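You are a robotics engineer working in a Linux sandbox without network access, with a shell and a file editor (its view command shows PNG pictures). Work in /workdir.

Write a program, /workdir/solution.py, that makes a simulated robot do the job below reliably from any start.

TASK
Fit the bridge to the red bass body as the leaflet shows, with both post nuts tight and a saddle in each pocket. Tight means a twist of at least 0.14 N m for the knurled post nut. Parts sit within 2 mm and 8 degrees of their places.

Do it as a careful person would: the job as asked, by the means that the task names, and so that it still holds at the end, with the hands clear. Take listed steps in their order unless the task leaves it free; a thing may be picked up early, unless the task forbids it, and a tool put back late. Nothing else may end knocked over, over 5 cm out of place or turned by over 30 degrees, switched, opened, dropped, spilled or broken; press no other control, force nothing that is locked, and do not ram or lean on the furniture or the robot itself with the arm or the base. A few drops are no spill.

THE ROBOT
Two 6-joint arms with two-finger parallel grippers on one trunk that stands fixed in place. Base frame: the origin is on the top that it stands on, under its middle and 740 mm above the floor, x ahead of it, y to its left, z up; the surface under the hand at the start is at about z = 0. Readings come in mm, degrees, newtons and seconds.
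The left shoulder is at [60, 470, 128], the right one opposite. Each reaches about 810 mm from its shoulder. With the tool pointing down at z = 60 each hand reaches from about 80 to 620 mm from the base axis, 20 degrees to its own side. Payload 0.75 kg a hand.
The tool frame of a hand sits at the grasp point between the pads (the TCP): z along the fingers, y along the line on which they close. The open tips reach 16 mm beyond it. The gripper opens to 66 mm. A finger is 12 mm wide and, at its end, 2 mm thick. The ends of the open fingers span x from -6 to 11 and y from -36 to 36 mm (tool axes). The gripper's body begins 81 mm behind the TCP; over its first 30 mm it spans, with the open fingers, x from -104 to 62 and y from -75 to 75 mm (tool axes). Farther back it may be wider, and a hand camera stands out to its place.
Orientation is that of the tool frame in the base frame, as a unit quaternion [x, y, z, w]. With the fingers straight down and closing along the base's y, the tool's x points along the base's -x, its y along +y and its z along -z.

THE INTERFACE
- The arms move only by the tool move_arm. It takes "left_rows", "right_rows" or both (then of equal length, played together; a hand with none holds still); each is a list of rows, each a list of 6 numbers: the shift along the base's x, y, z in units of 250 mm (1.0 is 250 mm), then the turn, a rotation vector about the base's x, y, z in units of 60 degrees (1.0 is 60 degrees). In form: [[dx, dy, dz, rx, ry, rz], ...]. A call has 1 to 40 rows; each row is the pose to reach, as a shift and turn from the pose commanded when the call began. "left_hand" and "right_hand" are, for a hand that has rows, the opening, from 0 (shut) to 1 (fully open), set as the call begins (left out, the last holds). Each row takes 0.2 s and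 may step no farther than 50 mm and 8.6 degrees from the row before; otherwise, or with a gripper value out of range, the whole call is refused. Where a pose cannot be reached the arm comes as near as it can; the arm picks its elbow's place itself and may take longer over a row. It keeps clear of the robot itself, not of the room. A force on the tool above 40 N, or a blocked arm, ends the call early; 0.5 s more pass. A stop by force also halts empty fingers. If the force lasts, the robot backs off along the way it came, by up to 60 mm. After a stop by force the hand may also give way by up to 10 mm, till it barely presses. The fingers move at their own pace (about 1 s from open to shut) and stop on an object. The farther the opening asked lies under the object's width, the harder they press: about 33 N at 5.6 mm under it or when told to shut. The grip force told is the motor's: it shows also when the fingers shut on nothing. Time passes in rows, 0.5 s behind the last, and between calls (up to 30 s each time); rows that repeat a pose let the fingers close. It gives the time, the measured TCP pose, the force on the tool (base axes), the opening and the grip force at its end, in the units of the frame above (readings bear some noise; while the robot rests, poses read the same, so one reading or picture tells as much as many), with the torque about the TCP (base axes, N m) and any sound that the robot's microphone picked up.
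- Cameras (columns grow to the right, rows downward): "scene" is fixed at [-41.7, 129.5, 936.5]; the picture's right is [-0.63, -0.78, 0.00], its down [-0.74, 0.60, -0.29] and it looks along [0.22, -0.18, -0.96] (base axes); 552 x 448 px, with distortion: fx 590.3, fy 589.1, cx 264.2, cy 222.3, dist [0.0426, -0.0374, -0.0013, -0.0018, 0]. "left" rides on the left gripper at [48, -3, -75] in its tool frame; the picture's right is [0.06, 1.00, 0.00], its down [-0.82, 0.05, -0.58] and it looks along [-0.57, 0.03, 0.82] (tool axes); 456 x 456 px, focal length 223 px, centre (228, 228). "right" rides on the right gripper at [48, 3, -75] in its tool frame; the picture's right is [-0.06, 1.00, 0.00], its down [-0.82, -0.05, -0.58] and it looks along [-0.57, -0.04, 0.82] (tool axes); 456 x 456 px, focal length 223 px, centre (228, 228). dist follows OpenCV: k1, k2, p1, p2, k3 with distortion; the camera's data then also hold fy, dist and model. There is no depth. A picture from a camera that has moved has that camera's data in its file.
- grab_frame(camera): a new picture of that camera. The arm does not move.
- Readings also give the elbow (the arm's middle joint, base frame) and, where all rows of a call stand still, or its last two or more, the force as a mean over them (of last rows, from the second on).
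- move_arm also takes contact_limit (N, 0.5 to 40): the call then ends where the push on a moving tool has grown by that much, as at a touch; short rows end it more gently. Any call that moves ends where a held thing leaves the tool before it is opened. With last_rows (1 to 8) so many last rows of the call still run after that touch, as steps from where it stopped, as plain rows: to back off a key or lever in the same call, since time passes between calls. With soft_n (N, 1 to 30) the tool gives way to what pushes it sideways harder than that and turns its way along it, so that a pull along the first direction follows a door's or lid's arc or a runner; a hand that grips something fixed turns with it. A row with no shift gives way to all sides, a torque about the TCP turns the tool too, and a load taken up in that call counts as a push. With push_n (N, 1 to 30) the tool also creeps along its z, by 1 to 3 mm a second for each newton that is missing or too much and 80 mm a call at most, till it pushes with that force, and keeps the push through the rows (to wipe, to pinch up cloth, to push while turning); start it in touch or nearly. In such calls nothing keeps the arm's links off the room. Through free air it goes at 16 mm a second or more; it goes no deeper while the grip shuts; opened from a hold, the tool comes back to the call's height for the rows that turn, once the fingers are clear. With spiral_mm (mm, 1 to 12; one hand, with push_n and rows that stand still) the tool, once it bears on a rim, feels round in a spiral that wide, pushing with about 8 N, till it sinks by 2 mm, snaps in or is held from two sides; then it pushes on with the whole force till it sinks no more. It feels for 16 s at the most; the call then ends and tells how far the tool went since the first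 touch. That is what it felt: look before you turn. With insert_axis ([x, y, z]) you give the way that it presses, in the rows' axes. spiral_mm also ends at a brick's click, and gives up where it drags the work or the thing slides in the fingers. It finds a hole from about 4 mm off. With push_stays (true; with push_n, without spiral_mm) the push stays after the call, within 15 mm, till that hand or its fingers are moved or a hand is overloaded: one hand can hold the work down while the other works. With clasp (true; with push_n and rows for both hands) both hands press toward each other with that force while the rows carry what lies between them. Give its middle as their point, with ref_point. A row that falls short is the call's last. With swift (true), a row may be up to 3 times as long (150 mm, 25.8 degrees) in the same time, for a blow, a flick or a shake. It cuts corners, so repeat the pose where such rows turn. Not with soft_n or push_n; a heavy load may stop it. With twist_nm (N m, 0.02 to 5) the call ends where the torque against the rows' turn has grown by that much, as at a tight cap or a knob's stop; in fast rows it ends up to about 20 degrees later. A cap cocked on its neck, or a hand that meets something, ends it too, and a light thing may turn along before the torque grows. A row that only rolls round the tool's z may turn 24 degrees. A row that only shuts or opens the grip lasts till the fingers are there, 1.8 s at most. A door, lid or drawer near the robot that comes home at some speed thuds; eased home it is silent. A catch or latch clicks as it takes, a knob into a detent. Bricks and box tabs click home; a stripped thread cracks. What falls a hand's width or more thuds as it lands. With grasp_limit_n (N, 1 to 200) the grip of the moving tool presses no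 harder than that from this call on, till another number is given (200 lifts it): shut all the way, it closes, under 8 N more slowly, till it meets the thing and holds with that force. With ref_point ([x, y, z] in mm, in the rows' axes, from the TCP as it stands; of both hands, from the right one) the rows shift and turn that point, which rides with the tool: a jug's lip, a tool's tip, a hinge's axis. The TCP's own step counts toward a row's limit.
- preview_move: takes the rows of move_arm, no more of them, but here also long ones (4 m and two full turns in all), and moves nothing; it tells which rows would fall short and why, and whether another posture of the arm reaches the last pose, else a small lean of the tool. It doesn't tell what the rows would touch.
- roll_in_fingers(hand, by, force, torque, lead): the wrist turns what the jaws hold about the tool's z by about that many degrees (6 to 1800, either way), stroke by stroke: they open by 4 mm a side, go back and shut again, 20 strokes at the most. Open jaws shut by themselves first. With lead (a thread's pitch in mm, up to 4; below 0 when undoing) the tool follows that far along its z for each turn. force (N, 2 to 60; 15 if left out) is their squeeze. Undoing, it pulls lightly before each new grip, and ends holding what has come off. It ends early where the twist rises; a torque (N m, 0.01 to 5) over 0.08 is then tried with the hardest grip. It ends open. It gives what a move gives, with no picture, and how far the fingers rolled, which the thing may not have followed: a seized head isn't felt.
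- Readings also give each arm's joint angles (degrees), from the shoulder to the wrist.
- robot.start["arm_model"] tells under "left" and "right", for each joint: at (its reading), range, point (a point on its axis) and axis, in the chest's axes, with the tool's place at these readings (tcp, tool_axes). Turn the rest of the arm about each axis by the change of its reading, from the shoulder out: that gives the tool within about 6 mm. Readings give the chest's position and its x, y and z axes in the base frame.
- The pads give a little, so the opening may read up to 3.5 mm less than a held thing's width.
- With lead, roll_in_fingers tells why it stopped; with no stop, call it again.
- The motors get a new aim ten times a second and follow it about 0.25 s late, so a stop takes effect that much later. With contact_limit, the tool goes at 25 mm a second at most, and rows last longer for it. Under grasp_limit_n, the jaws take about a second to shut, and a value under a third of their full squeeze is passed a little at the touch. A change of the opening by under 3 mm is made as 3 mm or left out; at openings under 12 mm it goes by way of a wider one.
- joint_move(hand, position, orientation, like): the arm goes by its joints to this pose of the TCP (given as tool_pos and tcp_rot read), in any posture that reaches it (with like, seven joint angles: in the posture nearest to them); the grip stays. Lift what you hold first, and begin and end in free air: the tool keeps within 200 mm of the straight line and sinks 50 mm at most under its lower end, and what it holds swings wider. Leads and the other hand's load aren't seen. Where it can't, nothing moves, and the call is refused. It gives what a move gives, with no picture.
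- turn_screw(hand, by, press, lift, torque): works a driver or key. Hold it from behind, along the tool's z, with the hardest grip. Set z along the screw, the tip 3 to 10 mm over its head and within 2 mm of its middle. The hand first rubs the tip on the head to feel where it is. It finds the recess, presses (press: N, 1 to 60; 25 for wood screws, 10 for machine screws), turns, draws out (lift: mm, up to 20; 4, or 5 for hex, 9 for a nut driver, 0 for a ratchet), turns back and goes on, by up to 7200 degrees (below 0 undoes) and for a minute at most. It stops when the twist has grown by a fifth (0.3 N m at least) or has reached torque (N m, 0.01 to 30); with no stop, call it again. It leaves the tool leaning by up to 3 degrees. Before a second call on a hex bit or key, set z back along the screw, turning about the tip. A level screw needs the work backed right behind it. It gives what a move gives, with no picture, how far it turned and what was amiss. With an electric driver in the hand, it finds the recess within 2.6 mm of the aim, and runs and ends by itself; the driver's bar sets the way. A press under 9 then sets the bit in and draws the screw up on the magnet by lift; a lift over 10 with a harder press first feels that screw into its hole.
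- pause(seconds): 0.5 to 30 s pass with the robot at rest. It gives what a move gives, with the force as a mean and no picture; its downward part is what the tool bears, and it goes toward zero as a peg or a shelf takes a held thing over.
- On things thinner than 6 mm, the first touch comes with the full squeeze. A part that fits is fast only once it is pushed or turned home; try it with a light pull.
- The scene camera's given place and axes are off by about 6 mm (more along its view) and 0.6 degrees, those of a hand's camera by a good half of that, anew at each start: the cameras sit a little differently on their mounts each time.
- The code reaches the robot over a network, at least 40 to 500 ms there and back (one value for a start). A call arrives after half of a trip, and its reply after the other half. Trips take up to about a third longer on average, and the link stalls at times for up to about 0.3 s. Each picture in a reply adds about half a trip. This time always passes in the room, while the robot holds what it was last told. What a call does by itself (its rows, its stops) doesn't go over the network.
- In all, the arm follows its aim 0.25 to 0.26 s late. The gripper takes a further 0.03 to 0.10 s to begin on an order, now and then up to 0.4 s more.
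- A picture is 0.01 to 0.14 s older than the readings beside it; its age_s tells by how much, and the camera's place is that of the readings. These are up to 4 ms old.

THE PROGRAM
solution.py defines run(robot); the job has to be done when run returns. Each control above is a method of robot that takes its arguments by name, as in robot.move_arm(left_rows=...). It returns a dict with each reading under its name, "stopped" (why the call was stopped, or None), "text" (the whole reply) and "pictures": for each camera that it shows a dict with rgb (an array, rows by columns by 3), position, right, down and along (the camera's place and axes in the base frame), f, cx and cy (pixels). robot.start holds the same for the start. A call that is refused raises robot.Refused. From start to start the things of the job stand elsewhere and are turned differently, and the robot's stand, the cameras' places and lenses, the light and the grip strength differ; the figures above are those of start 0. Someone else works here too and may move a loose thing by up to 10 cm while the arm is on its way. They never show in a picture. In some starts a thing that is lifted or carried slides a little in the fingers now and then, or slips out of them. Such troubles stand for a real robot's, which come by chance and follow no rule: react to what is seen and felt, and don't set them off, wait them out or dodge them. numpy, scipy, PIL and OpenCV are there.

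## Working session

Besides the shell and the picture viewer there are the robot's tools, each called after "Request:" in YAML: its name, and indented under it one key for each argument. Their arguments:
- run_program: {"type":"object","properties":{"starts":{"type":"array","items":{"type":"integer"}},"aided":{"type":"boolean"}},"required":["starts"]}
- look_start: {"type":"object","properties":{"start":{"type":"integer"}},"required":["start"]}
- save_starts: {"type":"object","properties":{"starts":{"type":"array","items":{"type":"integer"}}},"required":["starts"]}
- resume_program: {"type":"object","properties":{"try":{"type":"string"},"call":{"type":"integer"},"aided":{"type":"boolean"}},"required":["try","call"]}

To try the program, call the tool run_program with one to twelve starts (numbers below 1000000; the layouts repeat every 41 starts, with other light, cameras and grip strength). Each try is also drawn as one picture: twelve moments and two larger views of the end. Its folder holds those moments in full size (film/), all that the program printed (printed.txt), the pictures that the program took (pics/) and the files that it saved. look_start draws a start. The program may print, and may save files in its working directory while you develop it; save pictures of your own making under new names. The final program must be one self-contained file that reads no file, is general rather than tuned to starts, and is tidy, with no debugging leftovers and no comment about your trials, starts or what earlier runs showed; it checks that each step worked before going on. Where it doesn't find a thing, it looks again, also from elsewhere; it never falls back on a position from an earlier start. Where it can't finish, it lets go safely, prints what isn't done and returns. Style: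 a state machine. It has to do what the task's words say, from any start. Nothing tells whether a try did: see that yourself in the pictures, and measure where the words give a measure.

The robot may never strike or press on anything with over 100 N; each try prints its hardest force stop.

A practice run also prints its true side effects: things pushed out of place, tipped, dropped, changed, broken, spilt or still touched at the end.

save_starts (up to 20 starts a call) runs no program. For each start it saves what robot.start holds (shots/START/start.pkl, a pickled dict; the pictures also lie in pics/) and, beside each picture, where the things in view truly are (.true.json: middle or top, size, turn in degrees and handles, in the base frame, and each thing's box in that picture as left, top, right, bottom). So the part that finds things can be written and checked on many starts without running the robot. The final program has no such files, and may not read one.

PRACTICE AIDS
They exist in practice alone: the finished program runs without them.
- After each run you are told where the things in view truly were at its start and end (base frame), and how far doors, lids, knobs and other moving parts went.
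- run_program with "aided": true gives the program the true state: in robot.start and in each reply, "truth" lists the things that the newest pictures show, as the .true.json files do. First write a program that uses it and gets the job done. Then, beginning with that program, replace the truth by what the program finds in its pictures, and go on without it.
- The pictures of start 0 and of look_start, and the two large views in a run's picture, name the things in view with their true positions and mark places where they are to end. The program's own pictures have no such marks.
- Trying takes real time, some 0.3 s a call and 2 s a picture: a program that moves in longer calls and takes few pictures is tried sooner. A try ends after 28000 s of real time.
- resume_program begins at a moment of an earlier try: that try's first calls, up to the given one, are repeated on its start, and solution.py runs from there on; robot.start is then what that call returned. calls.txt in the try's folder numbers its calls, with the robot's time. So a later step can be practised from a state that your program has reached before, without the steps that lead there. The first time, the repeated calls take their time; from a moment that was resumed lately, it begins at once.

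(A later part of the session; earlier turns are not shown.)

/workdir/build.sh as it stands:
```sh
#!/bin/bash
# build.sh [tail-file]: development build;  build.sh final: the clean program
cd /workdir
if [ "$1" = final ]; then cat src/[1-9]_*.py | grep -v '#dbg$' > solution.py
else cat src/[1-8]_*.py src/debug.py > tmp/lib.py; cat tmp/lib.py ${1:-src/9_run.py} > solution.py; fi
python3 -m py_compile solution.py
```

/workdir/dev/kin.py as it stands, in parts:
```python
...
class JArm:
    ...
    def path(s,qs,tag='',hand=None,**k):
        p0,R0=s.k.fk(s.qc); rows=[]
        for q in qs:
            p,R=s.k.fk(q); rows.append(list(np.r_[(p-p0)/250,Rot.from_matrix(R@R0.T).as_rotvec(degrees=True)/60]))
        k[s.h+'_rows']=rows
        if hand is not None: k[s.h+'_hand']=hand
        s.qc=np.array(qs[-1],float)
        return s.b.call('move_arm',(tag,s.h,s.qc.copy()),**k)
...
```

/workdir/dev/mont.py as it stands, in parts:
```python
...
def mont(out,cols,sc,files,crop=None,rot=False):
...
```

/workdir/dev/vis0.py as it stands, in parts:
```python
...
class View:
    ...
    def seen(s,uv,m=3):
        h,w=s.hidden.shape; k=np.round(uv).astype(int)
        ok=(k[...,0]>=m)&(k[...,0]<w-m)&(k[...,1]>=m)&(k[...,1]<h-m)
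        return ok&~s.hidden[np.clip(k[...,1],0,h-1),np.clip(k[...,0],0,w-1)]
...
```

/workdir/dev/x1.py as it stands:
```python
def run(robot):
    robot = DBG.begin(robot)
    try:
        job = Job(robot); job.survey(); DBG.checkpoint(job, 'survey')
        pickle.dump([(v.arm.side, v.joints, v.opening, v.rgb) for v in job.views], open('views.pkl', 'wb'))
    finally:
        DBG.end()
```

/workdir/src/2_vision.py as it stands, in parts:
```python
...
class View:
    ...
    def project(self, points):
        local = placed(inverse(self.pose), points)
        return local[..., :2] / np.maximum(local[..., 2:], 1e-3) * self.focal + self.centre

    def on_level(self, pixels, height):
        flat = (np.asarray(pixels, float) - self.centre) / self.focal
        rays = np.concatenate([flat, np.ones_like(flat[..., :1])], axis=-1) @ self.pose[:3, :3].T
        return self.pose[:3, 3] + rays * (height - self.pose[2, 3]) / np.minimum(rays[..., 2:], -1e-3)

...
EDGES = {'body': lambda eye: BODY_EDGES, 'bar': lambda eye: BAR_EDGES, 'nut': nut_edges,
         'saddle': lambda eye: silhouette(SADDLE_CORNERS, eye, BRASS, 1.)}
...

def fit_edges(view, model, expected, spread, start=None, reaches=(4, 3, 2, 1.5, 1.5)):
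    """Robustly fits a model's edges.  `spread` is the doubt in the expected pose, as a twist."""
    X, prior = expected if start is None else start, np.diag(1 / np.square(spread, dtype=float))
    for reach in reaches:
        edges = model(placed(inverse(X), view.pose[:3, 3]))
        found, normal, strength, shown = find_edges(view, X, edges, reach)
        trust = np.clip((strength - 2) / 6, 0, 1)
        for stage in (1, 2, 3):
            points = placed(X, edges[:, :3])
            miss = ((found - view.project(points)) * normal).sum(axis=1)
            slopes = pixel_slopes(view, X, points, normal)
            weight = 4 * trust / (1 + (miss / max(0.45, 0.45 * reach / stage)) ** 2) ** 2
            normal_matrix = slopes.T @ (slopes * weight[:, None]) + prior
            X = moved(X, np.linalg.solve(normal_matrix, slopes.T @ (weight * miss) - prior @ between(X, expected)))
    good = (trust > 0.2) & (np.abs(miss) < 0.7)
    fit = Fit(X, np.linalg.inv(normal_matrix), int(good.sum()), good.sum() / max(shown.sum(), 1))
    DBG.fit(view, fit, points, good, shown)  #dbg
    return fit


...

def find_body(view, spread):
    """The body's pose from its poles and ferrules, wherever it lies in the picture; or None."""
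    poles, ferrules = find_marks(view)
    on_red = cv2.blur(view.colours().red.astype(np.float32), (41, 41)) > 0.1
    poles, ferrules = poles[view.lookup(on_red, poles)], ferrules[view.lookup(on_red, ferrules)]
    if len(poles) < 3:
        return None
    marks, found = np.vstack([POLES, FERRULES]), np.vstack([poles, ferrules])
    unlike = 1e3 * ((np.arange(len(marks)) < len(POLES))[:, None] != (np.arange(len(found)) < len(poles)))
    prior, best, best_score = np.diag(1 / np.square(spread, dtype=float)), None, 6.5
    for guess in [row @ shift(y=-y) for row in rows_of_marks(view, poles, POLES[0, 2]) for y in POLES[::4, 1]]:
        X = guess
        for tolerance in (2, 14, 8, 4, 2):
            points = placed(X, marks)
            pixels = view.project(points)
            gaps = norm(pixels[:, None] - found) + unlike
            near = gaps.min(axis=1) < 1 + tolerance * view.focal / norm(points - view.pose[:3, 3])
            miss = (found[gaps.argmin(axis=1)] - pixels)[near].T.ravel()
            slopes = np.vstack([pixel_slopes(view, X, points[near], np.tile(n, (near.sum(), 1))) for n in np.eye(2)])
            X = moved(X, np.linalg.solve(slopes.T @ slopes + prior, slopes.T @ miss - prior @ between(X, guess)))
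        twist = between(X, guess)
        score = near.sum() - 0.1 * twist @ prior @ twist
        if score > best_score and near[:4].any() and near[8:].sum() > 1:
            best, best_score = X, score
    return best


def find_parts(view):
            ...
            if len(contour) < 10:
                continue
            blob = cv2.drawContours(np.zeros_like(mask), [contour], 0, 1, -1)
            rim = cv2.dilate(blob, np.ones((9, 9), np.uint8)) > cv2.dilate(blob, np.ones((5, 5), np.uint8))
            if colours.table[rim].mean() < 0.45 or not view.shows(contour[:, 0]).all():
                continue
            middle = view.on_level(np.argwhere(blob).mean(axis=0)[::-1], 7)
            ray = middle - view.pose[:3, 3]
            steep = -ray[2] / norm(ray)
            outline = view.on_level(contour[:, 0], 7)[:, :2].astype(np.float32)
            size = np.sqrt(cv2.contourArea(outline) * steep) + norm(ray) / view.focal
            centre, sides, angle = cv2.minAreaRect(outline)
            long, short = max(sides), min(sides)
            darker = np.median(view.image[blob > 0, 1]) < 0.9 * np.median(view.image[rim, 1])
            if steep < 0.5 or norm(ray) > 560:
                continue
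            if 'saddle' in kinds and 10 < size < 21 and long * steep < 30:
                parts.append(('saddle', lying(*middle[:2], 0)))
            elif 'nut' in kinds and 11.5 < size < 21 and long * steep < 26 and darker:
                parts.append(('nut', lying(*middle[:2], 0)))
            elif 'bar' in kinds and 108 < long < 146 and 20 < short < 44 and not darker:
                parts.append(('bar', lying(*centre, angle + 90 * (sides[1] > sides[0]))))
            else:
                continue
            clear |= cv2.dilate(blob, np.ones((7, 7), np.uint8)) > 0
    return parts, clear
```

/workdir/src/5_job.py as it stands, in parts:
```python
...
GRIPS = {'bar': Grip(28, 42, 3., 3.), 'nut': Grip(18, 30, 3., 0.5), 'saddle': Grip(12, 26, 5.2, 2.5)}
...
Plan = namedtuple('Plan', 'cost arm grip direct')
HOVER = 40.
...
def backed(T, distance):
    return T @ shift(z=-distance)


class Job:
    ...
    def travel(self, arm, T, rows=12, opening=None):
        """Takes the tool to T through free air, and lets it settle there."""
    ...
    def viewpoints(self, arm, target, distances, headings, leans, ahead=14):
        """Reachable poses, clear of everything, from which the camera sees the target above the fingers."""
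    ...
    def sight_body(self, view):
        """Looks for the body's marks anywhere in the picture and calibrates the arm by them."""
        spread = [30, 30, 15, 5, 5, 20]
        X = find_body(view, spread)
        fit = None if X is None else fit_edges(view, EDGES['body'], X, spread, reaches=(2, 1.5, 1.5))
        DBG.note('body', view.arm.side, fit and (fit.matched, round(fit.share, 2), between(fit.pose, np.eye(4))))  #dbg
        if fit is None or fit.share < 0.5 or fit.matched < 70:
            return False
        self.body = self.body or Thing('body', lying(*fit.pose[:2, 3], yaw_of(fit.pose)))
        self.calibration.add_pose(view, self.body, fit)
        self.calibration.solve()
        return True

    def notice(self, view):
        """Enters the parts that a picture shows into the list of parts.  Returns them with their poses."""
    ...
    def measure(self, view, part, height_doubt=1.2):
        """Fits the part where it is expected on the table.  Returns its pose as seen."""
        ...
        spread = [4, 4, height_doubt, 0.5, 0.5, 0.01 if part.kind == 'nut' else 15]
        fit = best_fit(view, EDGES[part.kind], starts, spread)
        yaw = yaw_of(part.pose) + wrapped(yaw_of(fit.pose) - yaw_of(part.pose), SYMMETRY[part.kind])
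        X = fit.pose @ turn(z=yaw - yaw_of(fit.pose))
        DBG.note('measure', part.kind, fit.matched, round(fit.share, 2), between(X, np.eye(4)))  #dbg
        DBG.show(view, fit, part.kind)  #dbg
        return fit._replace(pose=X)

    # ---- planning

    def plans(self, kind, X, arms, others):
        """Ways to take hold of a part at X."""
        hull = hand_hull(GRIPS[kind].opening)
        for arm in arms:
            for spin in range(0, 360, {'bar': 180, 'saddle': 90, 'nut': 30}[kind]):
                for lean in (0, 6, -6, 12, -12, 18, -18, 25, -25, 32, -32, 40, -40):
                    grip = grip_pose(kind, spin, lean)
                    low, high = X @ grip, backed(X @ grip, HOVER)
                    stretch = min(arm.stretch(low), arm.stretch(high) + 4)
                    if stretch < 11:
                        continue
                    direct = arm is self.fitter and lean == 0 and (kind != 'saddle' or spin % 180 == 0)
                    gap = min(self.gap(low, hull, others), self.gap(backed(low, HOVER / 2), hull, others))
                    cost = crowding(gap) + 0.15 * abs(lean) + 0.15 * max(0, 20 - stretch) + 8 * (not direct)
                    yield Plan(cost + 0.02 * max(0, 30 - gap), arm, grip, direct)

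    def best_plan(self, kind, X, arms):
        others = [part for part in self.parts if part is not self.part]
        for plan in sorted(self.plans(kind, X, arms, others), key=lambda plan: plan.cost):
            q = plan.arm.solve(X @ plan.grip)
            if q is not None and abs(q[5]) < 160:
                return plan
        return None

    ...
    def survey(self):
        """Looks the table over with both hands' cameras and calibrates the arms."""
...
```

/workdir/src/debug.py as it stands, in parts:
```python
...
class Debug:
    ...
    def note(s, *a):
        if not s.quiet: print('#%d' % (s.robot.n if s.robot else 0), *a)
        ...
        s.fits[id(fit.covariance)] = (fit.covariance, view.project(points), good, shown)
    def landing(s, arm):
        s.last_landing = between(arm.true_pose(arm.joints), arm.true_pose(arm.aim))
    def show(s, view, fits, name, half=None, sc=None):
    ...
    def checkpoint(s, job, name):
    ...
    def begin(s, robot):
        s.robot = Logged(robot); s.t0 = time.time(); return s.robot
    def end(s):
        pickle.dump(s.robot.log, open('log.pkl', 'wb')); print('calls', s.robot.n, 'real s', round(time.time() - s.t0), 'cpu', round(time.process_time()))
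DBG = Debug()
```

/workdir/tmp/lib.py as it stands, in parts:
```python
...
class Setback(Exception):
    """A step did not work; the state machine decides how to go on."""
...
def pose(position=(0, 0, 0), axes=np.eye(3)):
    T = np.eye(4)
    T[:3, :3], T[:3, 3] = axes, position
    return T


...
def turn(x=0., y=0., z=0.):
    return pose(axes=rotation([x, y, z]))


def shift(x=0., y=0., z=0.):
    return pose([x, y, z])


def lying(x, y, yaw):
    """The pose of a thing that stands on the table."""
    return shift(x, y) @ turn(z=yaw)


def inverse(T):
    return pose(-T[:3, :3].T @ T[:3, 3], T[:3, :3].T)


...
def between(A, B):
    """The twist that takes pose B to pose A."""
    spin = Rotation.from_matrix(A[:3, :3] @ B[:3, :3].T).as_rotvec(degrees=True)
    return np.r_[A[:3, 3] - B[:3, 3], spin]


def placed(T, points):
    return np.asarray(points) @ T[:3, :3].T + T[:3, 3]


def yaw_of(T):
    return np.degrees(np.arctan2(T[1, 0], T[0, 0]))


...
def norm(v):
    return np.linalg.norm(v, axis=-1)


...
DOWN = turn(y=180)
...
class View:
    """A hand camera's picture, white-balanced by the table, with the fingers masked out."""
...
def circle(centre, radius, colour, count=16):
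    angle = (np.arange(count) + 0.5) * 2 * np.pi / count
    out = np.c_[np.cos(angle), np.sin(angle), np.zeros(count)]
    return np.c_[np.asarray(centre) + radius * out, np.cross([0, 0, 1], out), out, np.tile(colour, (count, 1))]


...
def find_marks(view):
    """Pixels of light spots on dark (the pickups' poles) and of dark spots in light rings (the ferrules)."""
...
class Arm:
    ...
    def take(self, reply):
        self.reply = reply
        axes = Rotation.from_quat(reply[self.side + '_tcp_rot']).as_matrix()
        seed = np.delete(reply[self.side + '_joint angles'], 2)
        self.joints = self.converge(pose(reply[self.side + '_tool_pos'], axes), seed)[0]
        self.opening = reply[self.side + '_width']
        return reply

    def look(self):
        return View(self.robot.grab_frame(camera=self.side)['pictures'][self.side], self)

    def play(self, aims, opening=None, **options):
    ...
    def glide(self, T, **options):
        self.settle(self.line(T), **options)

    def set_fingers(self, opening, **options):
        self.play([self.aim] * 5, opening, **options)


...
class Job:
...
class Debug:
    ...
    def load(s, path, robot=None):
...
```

Request:
run_program:
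  starts: [0,17,9,34]

```text
start 0: the program crashed; ended at 41 s after 18 calls; force stops 0; side effects: none; picture: runs/010_start0/film.png
truly, at the start (base frame, mm): bridge bar middle [339.0, 71.0, 5.0], turned -96.0 degrees; brass saddle middle [142.0, 81.0, 8.0], turned -114.0 degrees; brass saddle middle [181.0, 101.0, 8.0], turned 51.0 degrees; brass saddle middle [113.0, 44.0, 8.0], turned -169.0 degrees; brass saddle middle [344.0, 23.0, 8.0], turned -37.0 degrees; knurled post nut middle [368.0, 154.0, 5.0], turned -127.0 degrees; knurled post nut middle [253.0, 157.0, 5.0], turned 169.0 degrees; red bass body middle [283.0, -224.0, 32.0], turned -90.0 degrees; wound coil middle [328.0, 260.0, 6.0], turned -93.0 degrees; pole piece middle [201.0, 209.0, 19.0], turned 90.0 degrees; wound coil middle [268.0, 260.0, 6.0], turned -88.0 degrees; bridge leaflet middle [542.0, -80.0, 133.0], turned -90.0 degrees; pole piece middle [201.0, 243.0, 19.0], turned 90.0 degrees; pole piece middle [165.0, 209.0, 19.0], turned 90.0 degrees; pole piece middle [201.0, 277.0, 19.0], turned 90.0 degrees; pole piece middle [165.0, 243.0, 19.0], turned 90.0 degrees
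truly, at the end (base frame, mm): bridge bar middle [339.0, 71.0, 5.0], turned -96.0 degrees; brass saddle middle [142.0, 81.0, 8.0], turned -114.0 degrees; brass saddle middle [181.0, 101.0, 8.0], turned 51.0 degrees; brass saddle middle [113.0, 44.0, 8.0], turned -169.0 degrees; brass saddle middle [344.0, 23.0, 8.0], turned -37.0 degrees; knurled post nut middle [368.0, 154.0, 5.0], turned -127.0 degrees; knurled post nut middle [253.0, 157.0, 5.0], turned 169.0 degrees; pole piece middle [165.0, 209.0, 19.0], turned 90.0 degrees; pole piece middle [165.0, 243.0, 19.0], turned 90.0 degrees; pole piece middle [201.0, 209.0, 19.0], turned 90.0 degrees; pole piece middle [201.0, 243.0, 19.0], turned 90.0 degrees; pole piece middle [165.0, 277.0, 19.0], turned 90.0 degrees; pole piece middle [201.0, 277.0, 19.0], turned 90.0 degrees; pole piece middle [165.0, 311.0, 19.0], turned 90.0 degrees; pole piece middle [201.0, 311.0, 19.0], turned 90.0 degrees; wound coil middle [268.0, 260.0, 6.0], turned -88.0 degrees
#3 fingers right 98 0.89 [ 4.78  1.57 -3.48 -0.01 -0.    0.01]
#3 body right None
#5 body right None
#7 body right None
#9 body right None
#12 fingers left 106 0.96 [ 2.88  1.41  0.65 -0.02 -0.    0.01]
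#12 body left None
#14 body left None
#16 body left None
#18 body left None
calls 18 real s 22 cpu 3
Traceback (most recent call last):
  File "solution.py", line 994, in run
    job = Job(robot); job.survey(); DBG.checkpoint(job, 'survey')
                      ~~~~~~~~~~^^
  File "solution.py", line 895, in survey
    raise Setback('the body is not in sight')
<run_path>.Setback: the body is not in sight

start 17: the program ran to its end; ended at 79 s after 27 calls; force stops 0; side effects: none; picture: runs/010_start17/film.png
truly, at the start (base frame, mm): bridge bar middle [547.0, -23.0, 5.0], turned 78.0 degrees; brass saddle middle [150.0, -238.0, 8.0], turned 88.0 degrees; brass saddle middle [101.0, -130.0, 8.0], turned -69.0 degrees; brass saddle middle [353.0, -131.0, 8.0], turned -121.0 degrees; brass saddle middle [213.0, -56.0, 8.0], turned -116.0 degrees; knurled post nut middle [105.0, -269.0, 5.0], turned 173.0 degrees; knurled post nut middle [423.0, -128.0, 5.0], turned -46.0 degrees; red bass body middle [333.0, -424.0, 32.0], turned -90.0 degrees; alnico bar middle [308.0, 435.0, 18.0], turned -90.0 degrees; bridge leaflet middle [592.0, -280.0, 133.0], turned -90.0 degrees; pickup leaflet middle [592.0, 250.0, 133.0], turned -90.0 degrees
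truly, at the end (base frame, mm): bridge bar middle [547.0, -23.0, 5.0], turned 78.0 degrees; brass saddle middle [150.0, -238.0, 8.0], turned 88.0 degrees; brass saddle middle [101.0, -130.0, 8.0], turned -69.0 degrees; brass saddle middle [353.0, -131.0, 8.0], turned -121.0 degrees; brass saddle middle [213.0, -56.0, 8.0], turned -116.0 degrees; knurled post nut middle [105.0, -269.0, 5.0], turned 173.0 degrees; knurled post nut middle [423.0, -128.0, 5.0], turned -46.0 degrees; red bass body middle [333.0, -424.0, 32.0], turned -90.0 degrees; bridge leaflet middle [592.0, -280.0, 133.0], turned -90.0 degrees; pole piece middle [251.0, 9.0, 19.0], turned 90.0 degrees; pickup leaflet middle [592.0, 250.0, 133.0], turned -90.0 degrees; pole piece middle [215.0, 9.0, 19.0], turned 90.0 degrees; pole piece middle [251.0, 43.0, 19.0], turned 90.0 degrees; pole piece middle [215.0, 43.0, 19.0], turned 90.0 degrees; pole piece middle [251.0, 111.0, 19.0], turned 90.0 degrees; wound coil middle [318.0, 60.0, 6.0], turned -88.0 degrees
#3 fingers right 110 1.0 [-1.09 -0.04  0.65 -0.   -0.    0.01]
#3 body right None
#5 body right None
#7 body right (155, np.float64(1.0), array([ 315.74, -281.54,   -7.08,    2.01,    2.56,   -0.66]))
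#9 body right None
#12 fingers left 86 0.78 [-1.68  0.1   2.77  0.01 -0.   -0.  ]
#12 body left None
#14 body left None
#16 body left None
#18 body left None
#20 body left (165, np.float64(0.94), array([ 316.15, -298.01,   12.99,   -2.5 ,    1.16,   -5.52]))
#23 body right None
#25 body right None
#27 body right (176, np.float64(1.0), array([ 328.58, -287.47,    0.41,   -0.09,    0.35,   -4.57]))
left errors [ 1.4   0.75 -0.   -5.83  1.    7.38 -0.01 -3.16  0.55 -0.02 -0.    0.07 -0.25  0.15 -0.03]
right errors [ 1.33  0.19 -0.22 -3.63 -0.14  0.35  0.01  3.16  0.56  0.01 -0.   -0.01  0.03  0.22  0.  ]
body [ 333.66 -286.96    0.23] parts [('nut', 423, -125, 0), ('saddle', 353, -128, 0), ('saddle', 213, -53, 0), ('saddle', 150, -236, 0), ('saddle', 101, -128, 0), ('nut', 104, -268, 0), ('bar', 536, -12, 169), ('bar', 379, 455, 79)]
chi [('rbo', 0.8), ('lbo', 1.8), ('rbo', 1.1)]
calls 27 real s 42 cpu 8

start 9: the program ran to its end; ended at 68 s after 27 calls; force stops 0; side effects: none; picture: runs/010_start9/film.png
truly, at the start (base frame, mm): bridge bar middle [73.0, 153.0, 5.0], turned -46.0 degrees; brass saddle middle [408.0, 171.0, 8.0], turned 7.0 degrees; brass saddle middle [305.0, 135.0, 8.0], turned 37.0 degrees; brass saddle middle [435.0, 227.0, 8.0], turned -67.0 degrees; brass saddle middle [369.0, 150.0, 8.0], turned 44.0 degrees; knurled post nut middle [154.0, 34.0, 5.0], turned 147.0 degrees; knurled post nut middle [205.0, 206.0, 5.0], turned 78.0 degrees; red bass body middle [383.0, -124.0, 32.0], turned -90.0 degrees; pole piece middle [301.0, 309.0, 19.0], turned 90.0 degrees; pole piece middle [265.0, 309.0, 19.0], turned 90.0 degrees; pole piece middle [301.0, 343.0, 19.0], turned 90.0 degrees; pole piece middle [265.0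, 343.0, 19.0], turned 90.0 degrees; pole piece middle [301.0, 377.0, 19.0], turned 90.0 degrees; pole piece middle [265.0, 377.0, 19.0], turned 90.0 degrees; pole piece middle [301.0, 411.0, 19.0], turned 90.0 degrees; pole piece middle [265.0, 411.0, 19.0], turned 90.0 degrees
truly, at the end (base frame, mm): bridge bar middle [73.0, 153.0, 5.0], turned -46.0 degrees; brass saddle middle [408.0, 171.0, 8.0], turned 7.0 degrees; brass saddle middle [305.0, 135.0, 8.0], turned 37.0 degrees; brass saddle middle [435.0, 227.0, 8.0], turned -67.0 degrees; brass saddle middle [369.0, 150.0, 8.0], turned 44.0 degrees; knurled post nut middle [154.0, 34.0, 5.0], turned 147.0 degrees; knurled post nut middle [205.0, 206.0, 5.0], turned 78.0 degrees; red bass body middle [383.0, -124.0, 32.0], turned -90.0 degrees; pole piece middle [301.0, 343.0, 19.0], turned 90.0 degrees; pole piece middle [265.0, 343.0, 19.0], turned 90.0 degrees; wound coil middle [368.0, 360.0, 6.0], turned -88.0 degrees; pole piece middle [265.0, 309.0, 19.0], turned 90.0 degrees; wound coil middle [428.0, 360.0, 6.0], turned -93.0 degrees; bridge leaflet middle [642.0, 20.0, 133.0], turned -90.0 degrees; pickup leaflet middle [642.0, 550.0, 133.0], turned -90.0 degrees
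#3 fingers right 80 0.73 [ 4.01 -0.35 -0.06 -0.   -0.    0.  ]
#3 body right None
#5 body right None
#7 body right (120, np.float64(0.99), array([373.43,  -1.07, -12.91,  -3.41,  -0.34,   5.32]))
#9 body right None
#12 fingers left 109 0.99 [ 3.12  0.17 -4.05 -0.    0.    0.  ]
#12 body left None
#14 body left None
#16 body left None
#18 body left None
#20 body left (176, np.float64(1.0), array([390.47,  17.46,  -2.36,   0.78,  -0.6 ,   2.37]))
#22 body left (176, np.float64(1.0), array([385.89,  11.33,   0.22,   0.38,  -0.15,   2.61]))
#24 body left (121, np.float64(1.0), array([388.31,  12.48,  -0.08,  -0.28,  -0.36,   0.98]))
#27 body right (176, np.float64(1.0), array([388.69,  11.41,  -0.08,  -0.08,   0.68,   0.56]))
solution.py:396: RuntimeWarning: invalid value encountered in sqrt
  size = np.sqrt(cv2.contourArea(outline) * steep) + norm(ray) / view.focal
left errors [-0.84 -0.06 -0.2   1.42 -0.07 -2.83  0.04  0.34  0.12 -0.02 -0.01  0.01  0.16 -0.    0.01]
right errors [-0.21 -0.45  0.02  1.66 -2.48  4.68 -0.04 -0.34 -0.52  0.   -0.01  0.02 -0.12  0.05  0.02]
body [389.04  13.18   0.46] parts [('saddle', 414, 173, 0), ('saddle', 374, 152, 0), ('saddle', 309, 137, 0), ('nut', 159, 35, 0), ('saddle', 439, 230, 0), ('nut', 209, 207, 0), ('bar', 78, 153, 44)]
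chi [('rbo', 1.5), ('lbo', 0.7), ('lbo', 0.8), ('lbo', 1.1), ('rbo', 0.5)]
calls 27 real s 40 cpu 10

start 34: the program crashed; ended at 43 s after 18 calls; force stops 0; side effects: none; picture: runs/010_start34/film.png
truly, at the start (base frame, mm): bridge bar middle [403.0, -39.0, 5.0], turned -108.0 degrees; brass saddle middle [519.0, -48.0, 8.0], turned 20.0 degrees; brass saddle middle [185.0, -235.0, 8.0], turned -2.0 degrees; brass saddle middle [113.0, -63.0, 8.0], turned -165.0 degrees; brass saddle middle [345.0, 38.0, 8.0], turned 112.0 degrees; knurled post nut middle [589.0, 45.0, 5.0], turned 147.0 degrees; knurled post nut middle [80.0, -155.0, 5.0], turned -139.0 degrees; alnico bar middle [358.0, 485.0, 18.0], turned -90.0 degrees; red bass body middle [383.0, -374.0, 32.0], turned -90.0 degrees; brass base plate middle [283.0, 485.0, 26.0], turned -90.0 degrees; pickup leaflet middle [642.0, 300.0, 133.0], turned -90.0 degrees; bridge leaflet middle [642.0, -230.0, 133.0], turned -90.0 degrees; pole piece middle [301.0, 161.0, 19.0], turned 90.0 degrees; pole piece middle [265.0, 161.0, 19.0], turned 90.0 degrees
truly, at the end (base frame, mm): bridge bar middle [403.0, -39.0, 5.0], turned -108.0 degrees; brass saddle middle [519.0, -48.0, 8.0], turned 20.0 degrees; brass saddle middle [185.0, -235.0, 8.0], turned -2.0 degrees; brass saddle middle [113.0, -63.0, 8.0], turned -165.0 degrees; brass saddle middle [345.0, 38.0, 8.0], turned 112.0 degrees; knurled post nut middle [589.0, 45.0, 5.0], turned 147.0 degrees; knurled post nut middle [80.0, -155.0, 5.0], turned -139.0 degrees; pole piece middle [265.0, 161.0, 19.0], turned 90.0 degrees; pole piece middle [265.0, 127.0, 19.0], turned 90.0 degrees; pole piece middle [265.0,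 93.0, 19.0], turned 90.0 degrees; red bass body middle [383.0, -374.0, 32.0], turned -90.0 degrees; pole piece middle [301.0, 161.0, 19.0], turned 90.0 degrees; pole piece middle [301.0, 127.0, 19.0], turned 90.0 degrees; pole piece middle [301.0, 93.0, 19.0], turned 90.0 degrees; pole piece middle [301.0, 59.0, 19.0], turned 90.0 degrees; wound coil middle [368.0, 110.0, 6.0], turned -88.0 degrees
#3 fingers right 108 0.98 [-0.98  1.24 -0.02 -0.01 -0.    0.01]
#3 body right None
#5 body right None
#7 body right None
#9 body right None
#12 fingers left 105 0.95 [ 1.96  3.83  0.49  0.01  0.   -0.01]
#12 body left None
#14 body left None
#16 body left None
#18 body left None
calls 18 real s 22 cpu 3
Traceback (most recent call last):
  File "solution.py", line 994, in run
    job = Job(robot); job.survey(); DBG.checkpoint(job, 'survey')
                      ~~~~~~~~~~^^
  File "solution.py", line 895, in survey
    raise Setback('the body is not in sight')
<run_path>.Setback: the body is not in sight
```

```bash
cd /workdir; cat > tmp/q.py <<'E'
exec(open('tmp/lib.py').read())
import json,glob
sys.path.insert(0,'dev'); from mont import mont
class R: pass
ims=[]
for s,names in ((0,['005_right','007_right']),(34,['005_right','007_right']),(17,['023_right','025_right']),(9,['005_right','016_left'])):
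    r=R(); r.start=pickle.load(open(f'shots/{s}/start.pkl','rb')); job=Job(r); log=pickle.load(open(f'runs/010_start{s}/log.pkl','rb'))
    for n in names:
        a=job.left if 'left' in n else job.right; a.take(log[int(n[:3])-2][2]); pic=dict(r.start['pictures'][a.side]); pic['rgb']=cv2.imread(f'runs/010_start{s}/pics/{n}.png')[...,::-1].copy()
        v=View(pic,a); p,f=find_marks(v); im=pic['rgb'][...,::-1].copy(); im[v.hidden]//=2
        for u in p: cv2.circle(im,tuple(u.round().astype(int)),6,(0,255,0),1)
        for u in f: cv2.circle(im,tuple(u.round().astype(int)),5,(255,255,0),1)
        ims.append(im)
mont('tmp/a.png',4,1,ims)
E
python3 tmp/q.py; wc -l src/*
```

```text
   84 src/1_geometry.py
  328 src/2_vision.py
  166 src/3_arm.py
  125 src/4_world.py
  211 src/5_job.py
   76 src/debug.py
  990 total[ WARN:0@0.458] global loadsave.cpp:275 findDecoder imread_('runs/010_start0/pics/005_right.png'): can't open/read file: check file path/integrity
Traceback (most recent call last):
  File "/workdir/tmp/q.py", line 9, in <module>
    a=job.left if 'left' in n else job.right; a.take(log[int(n[:3])-2][2]); pic=dict(r.start['pictures'][a.side]); pic['rgb']=cv2.imread(f'runs/010_start{s}/pics/{n}.png')[...,::-1].copy()
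                                                                                                                              ~~~~~~~~~~~~~~~~~~~~~~~~~~~~~~~~~~~~~~~~~~~~~^^^^^^^^^^
TypeError: 'NoneType' object is not subscriptable
```

View /workdir/tmp/a.png

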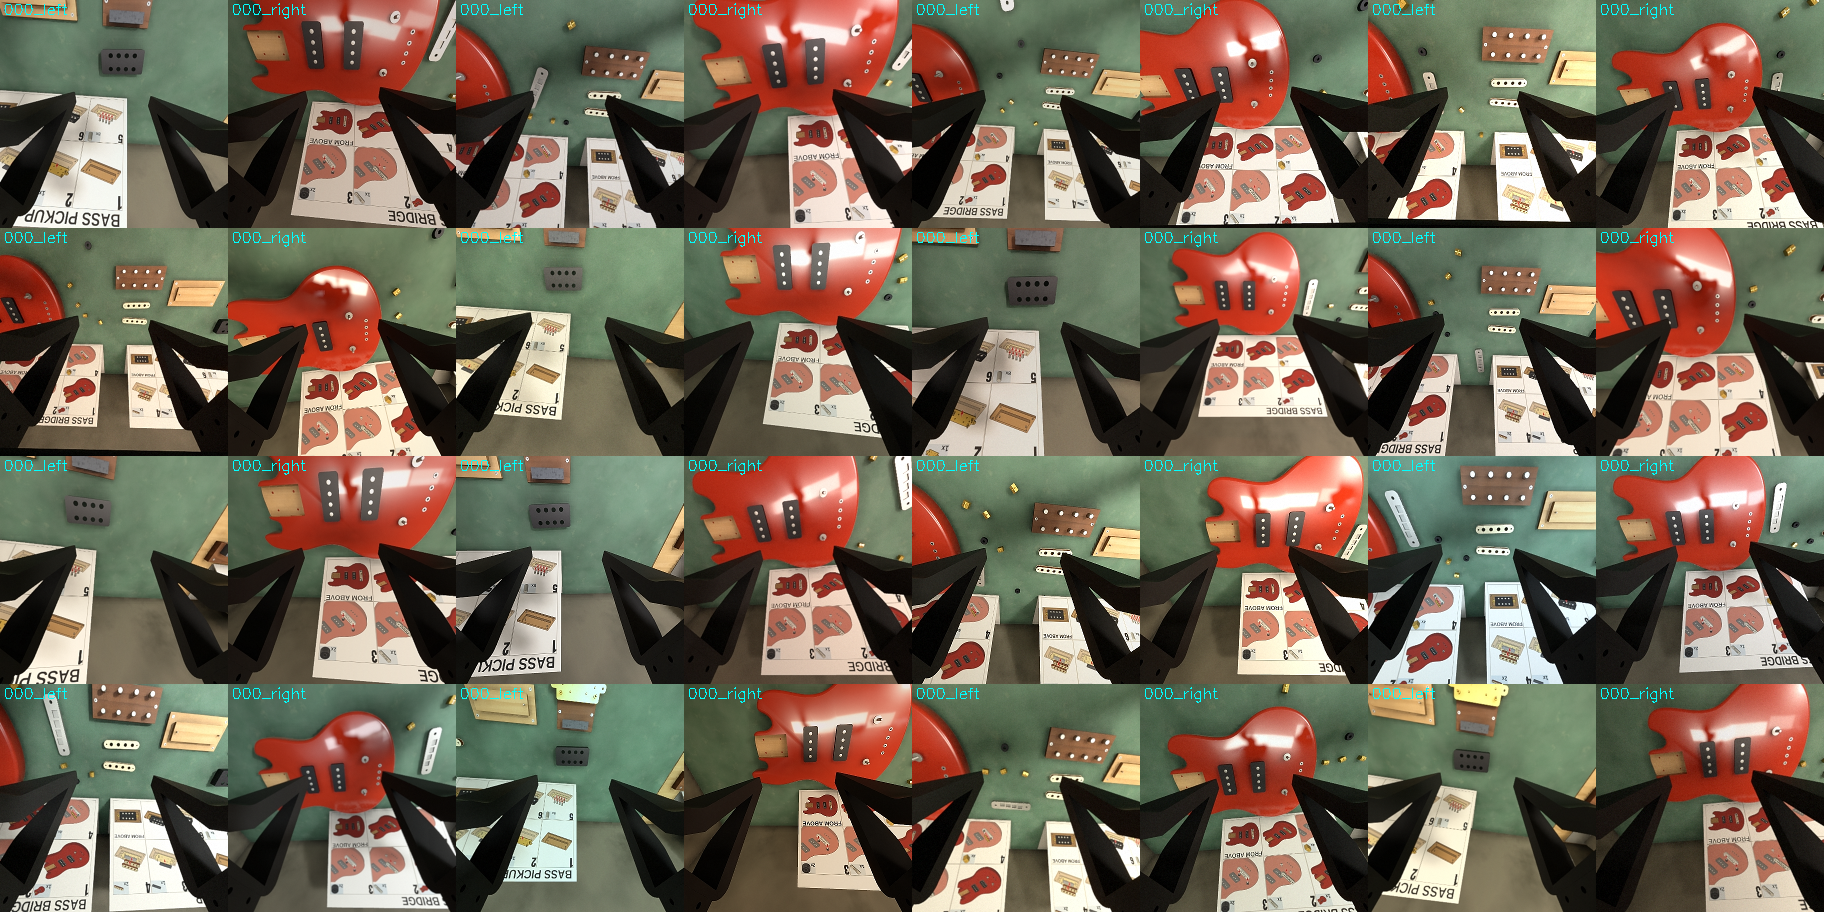

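```bash
cd /workdir; ls runs/010_start0/pics runs/010_start17/pics; cat runs/010_start0/calls.txt; ls runs/010_start0; df -h /workdir | tail -1
```

```text
runs/010_start0/pics:
000_left.json
000_left.png
000_right.json
000_right.png
000_scene.json
000_scene.png
004_right.json
004_right.png
006_right.json
006_right.png
009_right.json
009_right.png
011_right.json
011_right.png
016_left.json
016_left.png
018_left.json
018_left.png
021_left.json
021_left.png
023_left.json
023_left.png

runs/010_start17/pics:
000_left.json
000_left.png
000_right.json
000_right.png
000_scene.json
000_scene.png
004_right.json
004_right.png
006_right.json
006_right.png
009_right.json
009_right.png
012_right.json
012_right.png
017_left.json
017_left.png
019_left.json
019_left.png
022_left.json
022_left.png
025_left.json
025_left.png
028_left.json
028_left.png
032_right.json
032_right.png
035_right.json
035_right.png
038_right.json
038_right.png
1 2.7 s move_arm
2 6.8 s move_arm
3 6.8 s grab_frame
4 11.0 s move_arm
5 11.1 s grab_frame
6 15.4 s move_arm
7 15.4 s grab_frame
8 19.8 s move_arm
9 19.8 s grab_frame
10 23.0 s move_arm
11 28.0 s move_arm
12 28.1 s grab_frame
13 32.3 s move_arm
14 32.4 s grab_frame
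15 36.7 s move_arm
16 36.7 s grab_frame
17 41.1 s move_arm
18 41.1 s grab_frame
calls.txt
film
film.png
log.pkl
pics
printed.txt
solution.py
/dev/vda        252G  1.9G   80G   3% /
```

```bash
cd /workdir; python3 - <<'E'
s=open('src/3_arm.py').read()
s=s.replace('''        return View(self.robot.grab_frame(camera=self.side)['pictures'][self.side], self)
''','''        picture = self.robot.grab_frame(camera=self.side)['pictures'][self.side]
        DBG.look(self)  #dbg
        return View(picture, self)
''')
open('src/3_arm.py','w').write(s)
s=open('src/debug.py').read()
s=s.replace('''    def landing(''','''    looks = {}
    def look(s, arm):
        s.looks[s.robot.n] = (arm.side, arm.joints, arm.opening, arm.errors, arm.first_mount, arm.balance)
    def landing(''').replace("pickle.dump(s.robot.log, open('log.pkl', 'wb'))","pickle.dump((s.robot.start, s.robot.log, s.looks), open('log.pkl', 'wb'))")
open('src/debug.py','w').write(s)
E
cat > dev/off.py <<'E'
# offline access to a run:  r=Run('010_start0'); v=r.view(call)
exec(open('/workdir/tmp/lib.py').read())
import json,glob
sys.path.insert(0,'/workdir/dev'); from mont import mont
class Run:
    def __init__(s,d,st=None):
        s.d=d='/workdir/runs/'+d; L=pickle.load(open(d+'/log.pkl','rb'))
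        if isinstance(L,list): s.start=pickle.load(open('/workdir/shots/%d/start.pkl'%(int(d.split('start')[1])),'rb')); s.log=L; s.looks={}
        else: s.start,s.log,s.looks=L
        if 'arm_model' not in s.start or 'right' not in s.start.get('pictures',{}): s.start=pickle.load(open('/workdir/shots/%d/start.pkl'%(int(d.split('start')[1])%41),'rb'))
        s.job=Job(s); g=[i+1 for i,l in enumerate(s.log) if l[0]=='grab_frame']
        f=sorted(glob.glob(d+'/pics/*.png'),key=lambda p:int(os.path.basename(p).split('_')[0]))
        s.files=dict(zip(g,f[len(f)-len(g):])); s.grabs=g
    def view(s,n,own=True):
        side=s.log[n-1][1]['camera']; a=s.job.left if side=='left' else s.job.right
        if n in s.looks:
            _,a.joints,a.opening,e,m,a.balance=s.looks[n]
            if own: a.errors,a.first_mount=e,m
        else: a.take([l[2] for l in s.log[:n] if 'left_tool_pos' in l[2]][-1])
        pic=dict(s.start['pictures'][side]); pic['rgb']=cv2.imread(s.files[n])[...,::-1].copy()
        return View(pic,a)
E
./build.sh dev/x1.py
cat > tmp/q.py <<'E'
exec(open('dev/off.py').read())
ims=[]
for s,names in ((0,[5,7]),(34,[5,7]),(17,[23,25]),(9,[5,16])):
    r=Run(f'010_start{s}')
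    for n in names:
        v=r.view(n); p,f=find_marks(v); im=v.rgb[...,::-1].copy(); im[v.hidden]=im[v.hidden]//2+40
        for u in p: cv2.circle(im,tuple(u.round().astype(int)),6,(0,255,0),1)
        for u in f: cv2.circle(im,tuple(u.round().astype(int)),5,(255,255,0),1)
        ims.append(im)
mont('tmp/a.png',4,1,ims)
E
python3 tmp/q.py
```

```text
(no output)
```

View /workdir/tmp/a.png

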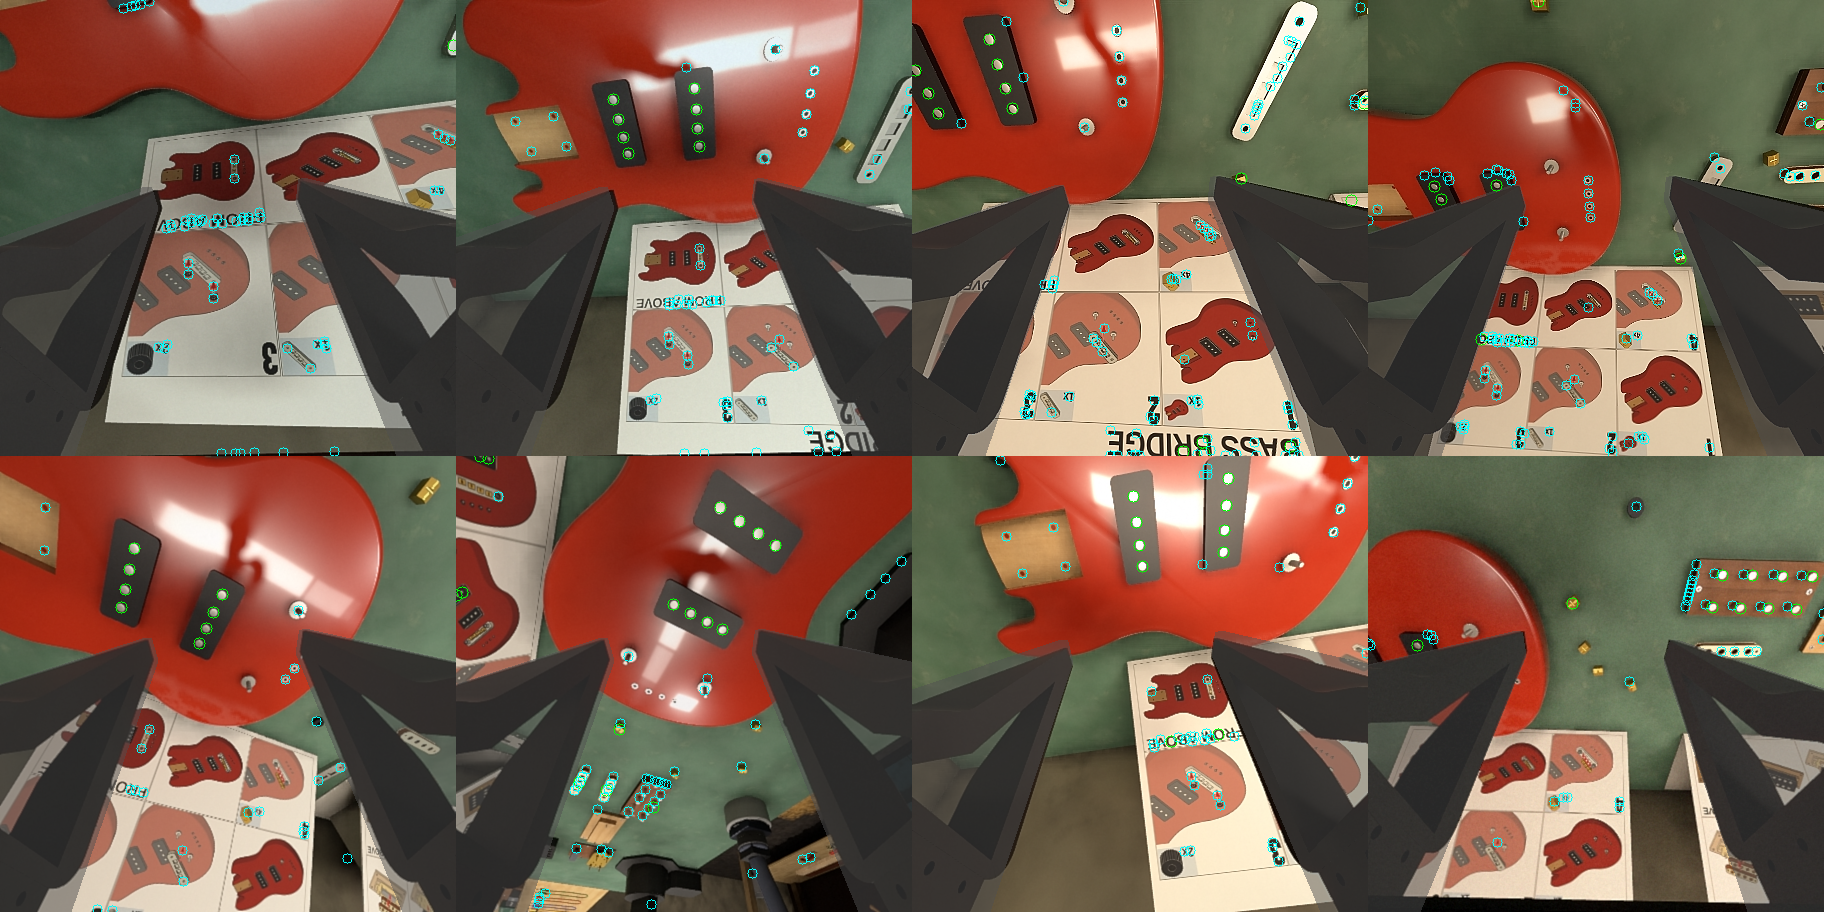

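```bash
cd /workdir; python3 - <<'E'
s=open('src/2_vision.py').read()
s=s.replace('''def find_body(view, spread):
    """The body's pose from its poles and ferrules, wherever it lies in the picture; or None."""''','''def find_body(view, spread, expected):
    """The body's pose from its poles and ferrules, wherever it lies in the picture; or None.

    The poles alone don't tell which way round it lies, so they only serve near the expected pose.
    """''')
s=s.replace("(41, 41)) > 0.1","(101, 101)) > 0.05")
s=s.replace("        if score > best_score and near[:4].any() and near[8:].sum() > 1:","""        familiar = expected is not None and norm((X - expected)[:2, 3]) < 60 and X[:3, 0] @ expected[:3, 0] > 0.9
        if score > best_score and near[:4].any() and (near[8:].sum() > 1 or familiar):""")
s=s.replace('''            steep = -ray[2] / norm(ray)
''','''            steep = -ray[2] / norm(ray)
            if steep < 0.5 or norm(ray) > 560:
                continue
''').replace('''            if steep < 0.5 or norm(ray) > 560:
                continue
            if 'saddle' in''','''            if 'saddle' in''')
s=s.replace('''                parts.append(('bar', lying(*centre, angle + 90 * (sides[1] > sides[0]))))
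''','''                rough = lying(*centre, angle + 90 * (sides[1] > sides[0]))
                fit = fit_edges(view, EDGES['bar'], rough, [8, 8, 4, 1, 1, 5], reaches=(5, 4, 3, 2, 1.5))
                if fit.share < 0.55:
                    continue
                parts.append(('bar', lying(*view.on_level(view.project(placed(fit.pose, [0, 0, 7])), 7)[:2],
                                           yaw_of(fit.pose))))
''')
s=s.replace('''def fit_edges(view, model, expected, spread, start=None, reaches=(4, 3, 2, 1.5, 1.5)):
    """Robustly fits a model's edges.  `spread` is the doubt in the expected pose, as a twist."""
    X, prior = expected if start is None else start, np.diag(1 / np.square(spread, dtype=float))
''','''def fit_edges(view, model, expected, spread, start=None, reaches=(4, 3, 2, 1.5, 1.5)):
    """Robustly fits a model's edges.  `spread` is the doubt in the expected pose, along and about its own axes."""
    axes = np.kron(np.eye(2), expected[:3, :3])
    X, prior = expected if start is None else start, axes / np.square(spread) @ axes.T
''')
open('src/2_vision.py','w').write(s)
s=open('src/5_job.py').read()
s=s.replace("X = find_body(view, spread)","X = find_body(view, spread, self.body and self.body.pose)")
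s=s.replace('''                    yield Plan(cost + 0.02 * max(0, 30 - gap), arm, grip, direct)''','''                    swing = norm(between(low, arm.tool)[3:])
                    yield Plan(cost + 0.02 * max(0, 30 - gap) + 0.006 * swing, arm, grip, direct)''')
s=s.replace('''    # ---- planning
''','''    def resight(self, arm):
        """Measures the part anew from where the hand is.  Returns its pose as seen."""
        view = arm.look()
        fit = self.measure(view, self.part)
        if fit.share < 0.6 or fit.matched < 20:
            self.notice(view)
            raise Setback(f'the {self.part.kind} is not where it was')
        self.part.pose = lying(*fit.pose[:2, 3], yaw_of(fit.pose))
        return shift(z=fit.pose[2, 3]) @ self.part.pose

    def in_hand(self, view):
        """Measures the held part's pose in the tool's frame."""
        expected = view.tool @ self.held
        across = np.abs(self.held[1, :3]) > 0.7
        spread = np.r_[np.where(across, 0.4, [2, 2, 1]), np.where(across, 3, [1, 1, 1])]
        if self.part.kind == 'nut':
            spread[5] = 0.01
        starts = [view.tool @ shift(x, 0, z) @ self.held for x, z in ((0, 0), (2.5, 0), (-2.5, 0), (0, 3))]
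        fit = max((fit_edges(view, EDGES[self.part.kind], expected, spread, start) for start in starts),
                  key=lambda fit: fit.matched)
        DBG.note('in hand', fit.matched, round(fit.share, 2), 'change', between(inverse(view.tool) @ fit.pose, self.held), 'at', (inverse(view.tool) @ fit.pose)[:3, 3], 'width', view.opening)  #dbg
        DBG.show(view, fit, 'held')  #dbg
        return fit

    # ---- planning
''')
s=s.rstrip('\n')+'''

    def approach(self):
        """Hovers over the part until a close look has settled how to take it."""
        measured = False
        for _ in range(6):
            plan = self.plan = self.best_plan(self.part.kind, self.part.pose, self.arms)
            if plan is None:
                raise Setback(f'the {self.part.kind} is out of reach')
            DBG.note('plan', self.part.kind, plan.arm.side, round(plan.cost, 1), plan.direct, between(self.part.pose @ plan.grip, DOWN))  #dbg
            hover = backed(self.part.pose @ plan.grip, HOVER)
            off = between(hover, plan.arm.tool)
            if measured and norm(off[:3]) < 12 and norm(off[3:]) < 10:
                return self.grasp
            self.travel(plan.arm, hover, opening=GRIPS[self.part.kind].opening)
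            self.resight(plan.arm)
            measured = True
        raise Setback(f'the {self.part.kind} does not stay put')

    def grasp(self):
        """Steers the fingers down round the part, shuts them and lifts it."""
        arm, grip, kind = self.plan.arm, self.plan.grip, self.part.kind
        arm.glide(backed(self.part.pose @ grip, 14), rows=14)
        X = self.resight(arm)
        for attempt in range(4):
            arm.glide(X @ grip)
            X = self.resight(arm)
            off = between(inverse(arm.tool) @ X @ grip, np.eye(4))
            DBG.note('grasp off', off, 'landing', DBG.last_landing)  #dbg
            if (np.abs(off) < (1 + 0.3 * attempt) * np.array([0.7, 1.5, 0.9, 1.5, 1.5, 2.5])).all():
                break
        else:
            raise Setback(f'the fingers do not get round the {kind}')
        self.held = shift(y=-off[1]) @ inverse(arm.tool) @ X
        squared = turn(z=-off[5]) @ self.held
        self.held[:3, :3] = squared[:3, :3]
        arm.set_fingers(0)
        self.held = inverse(arm.tool) @ self.in_hand(arm.look()).pose
        arm.glide(backed(arm.tool, HOVER), rows=8)
        self.held = inverse(arm.tool) @ self.in_hand(arm.look()).pose

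'''
open('src/5_job.py','w').write(s)
E
cat > dev/x1.py <<'E'
def run(robot):
    robot = DBG.begin(robot)
    try:
        job = Job(robot); job.survey(); DBG.checkpoint(job, 'survey')
        arm = job.right
        for h in (0, 70, -70, 180):
            for T in job.viewpoints(arm, placed(job.body.pose, [0, -15, 47]), (150, 170), [h], (0, 10, -10, 20), ahead=20):
                job.travel(arm, T); job.sight_body(arm.look()); break
        for kind in ('nut', 'saddle', 'bar'):
            job.part = min([p for p in job.parts if p.kind == kind], key=lambda p: norm(p.pose[:2, 3] - [200, -100]))
            try:
                job.approach(); job.grasp(); arm = job.plan.arm
                DBG.checkpoint(job, kind)
                arm.glide(job.part.pose @ inverse(job.held)); arm.set_fingers(GRIPS[kind].opening); job.held = None
                arm.glide(backed(arm.tool, HOVER), rows=8); job.resight(arm)
            except Setback as e: print('SETBACK', e)
    finally:
        DBG.end()
E
./build.sh dev/x1.py
```

```text
(no output)
```

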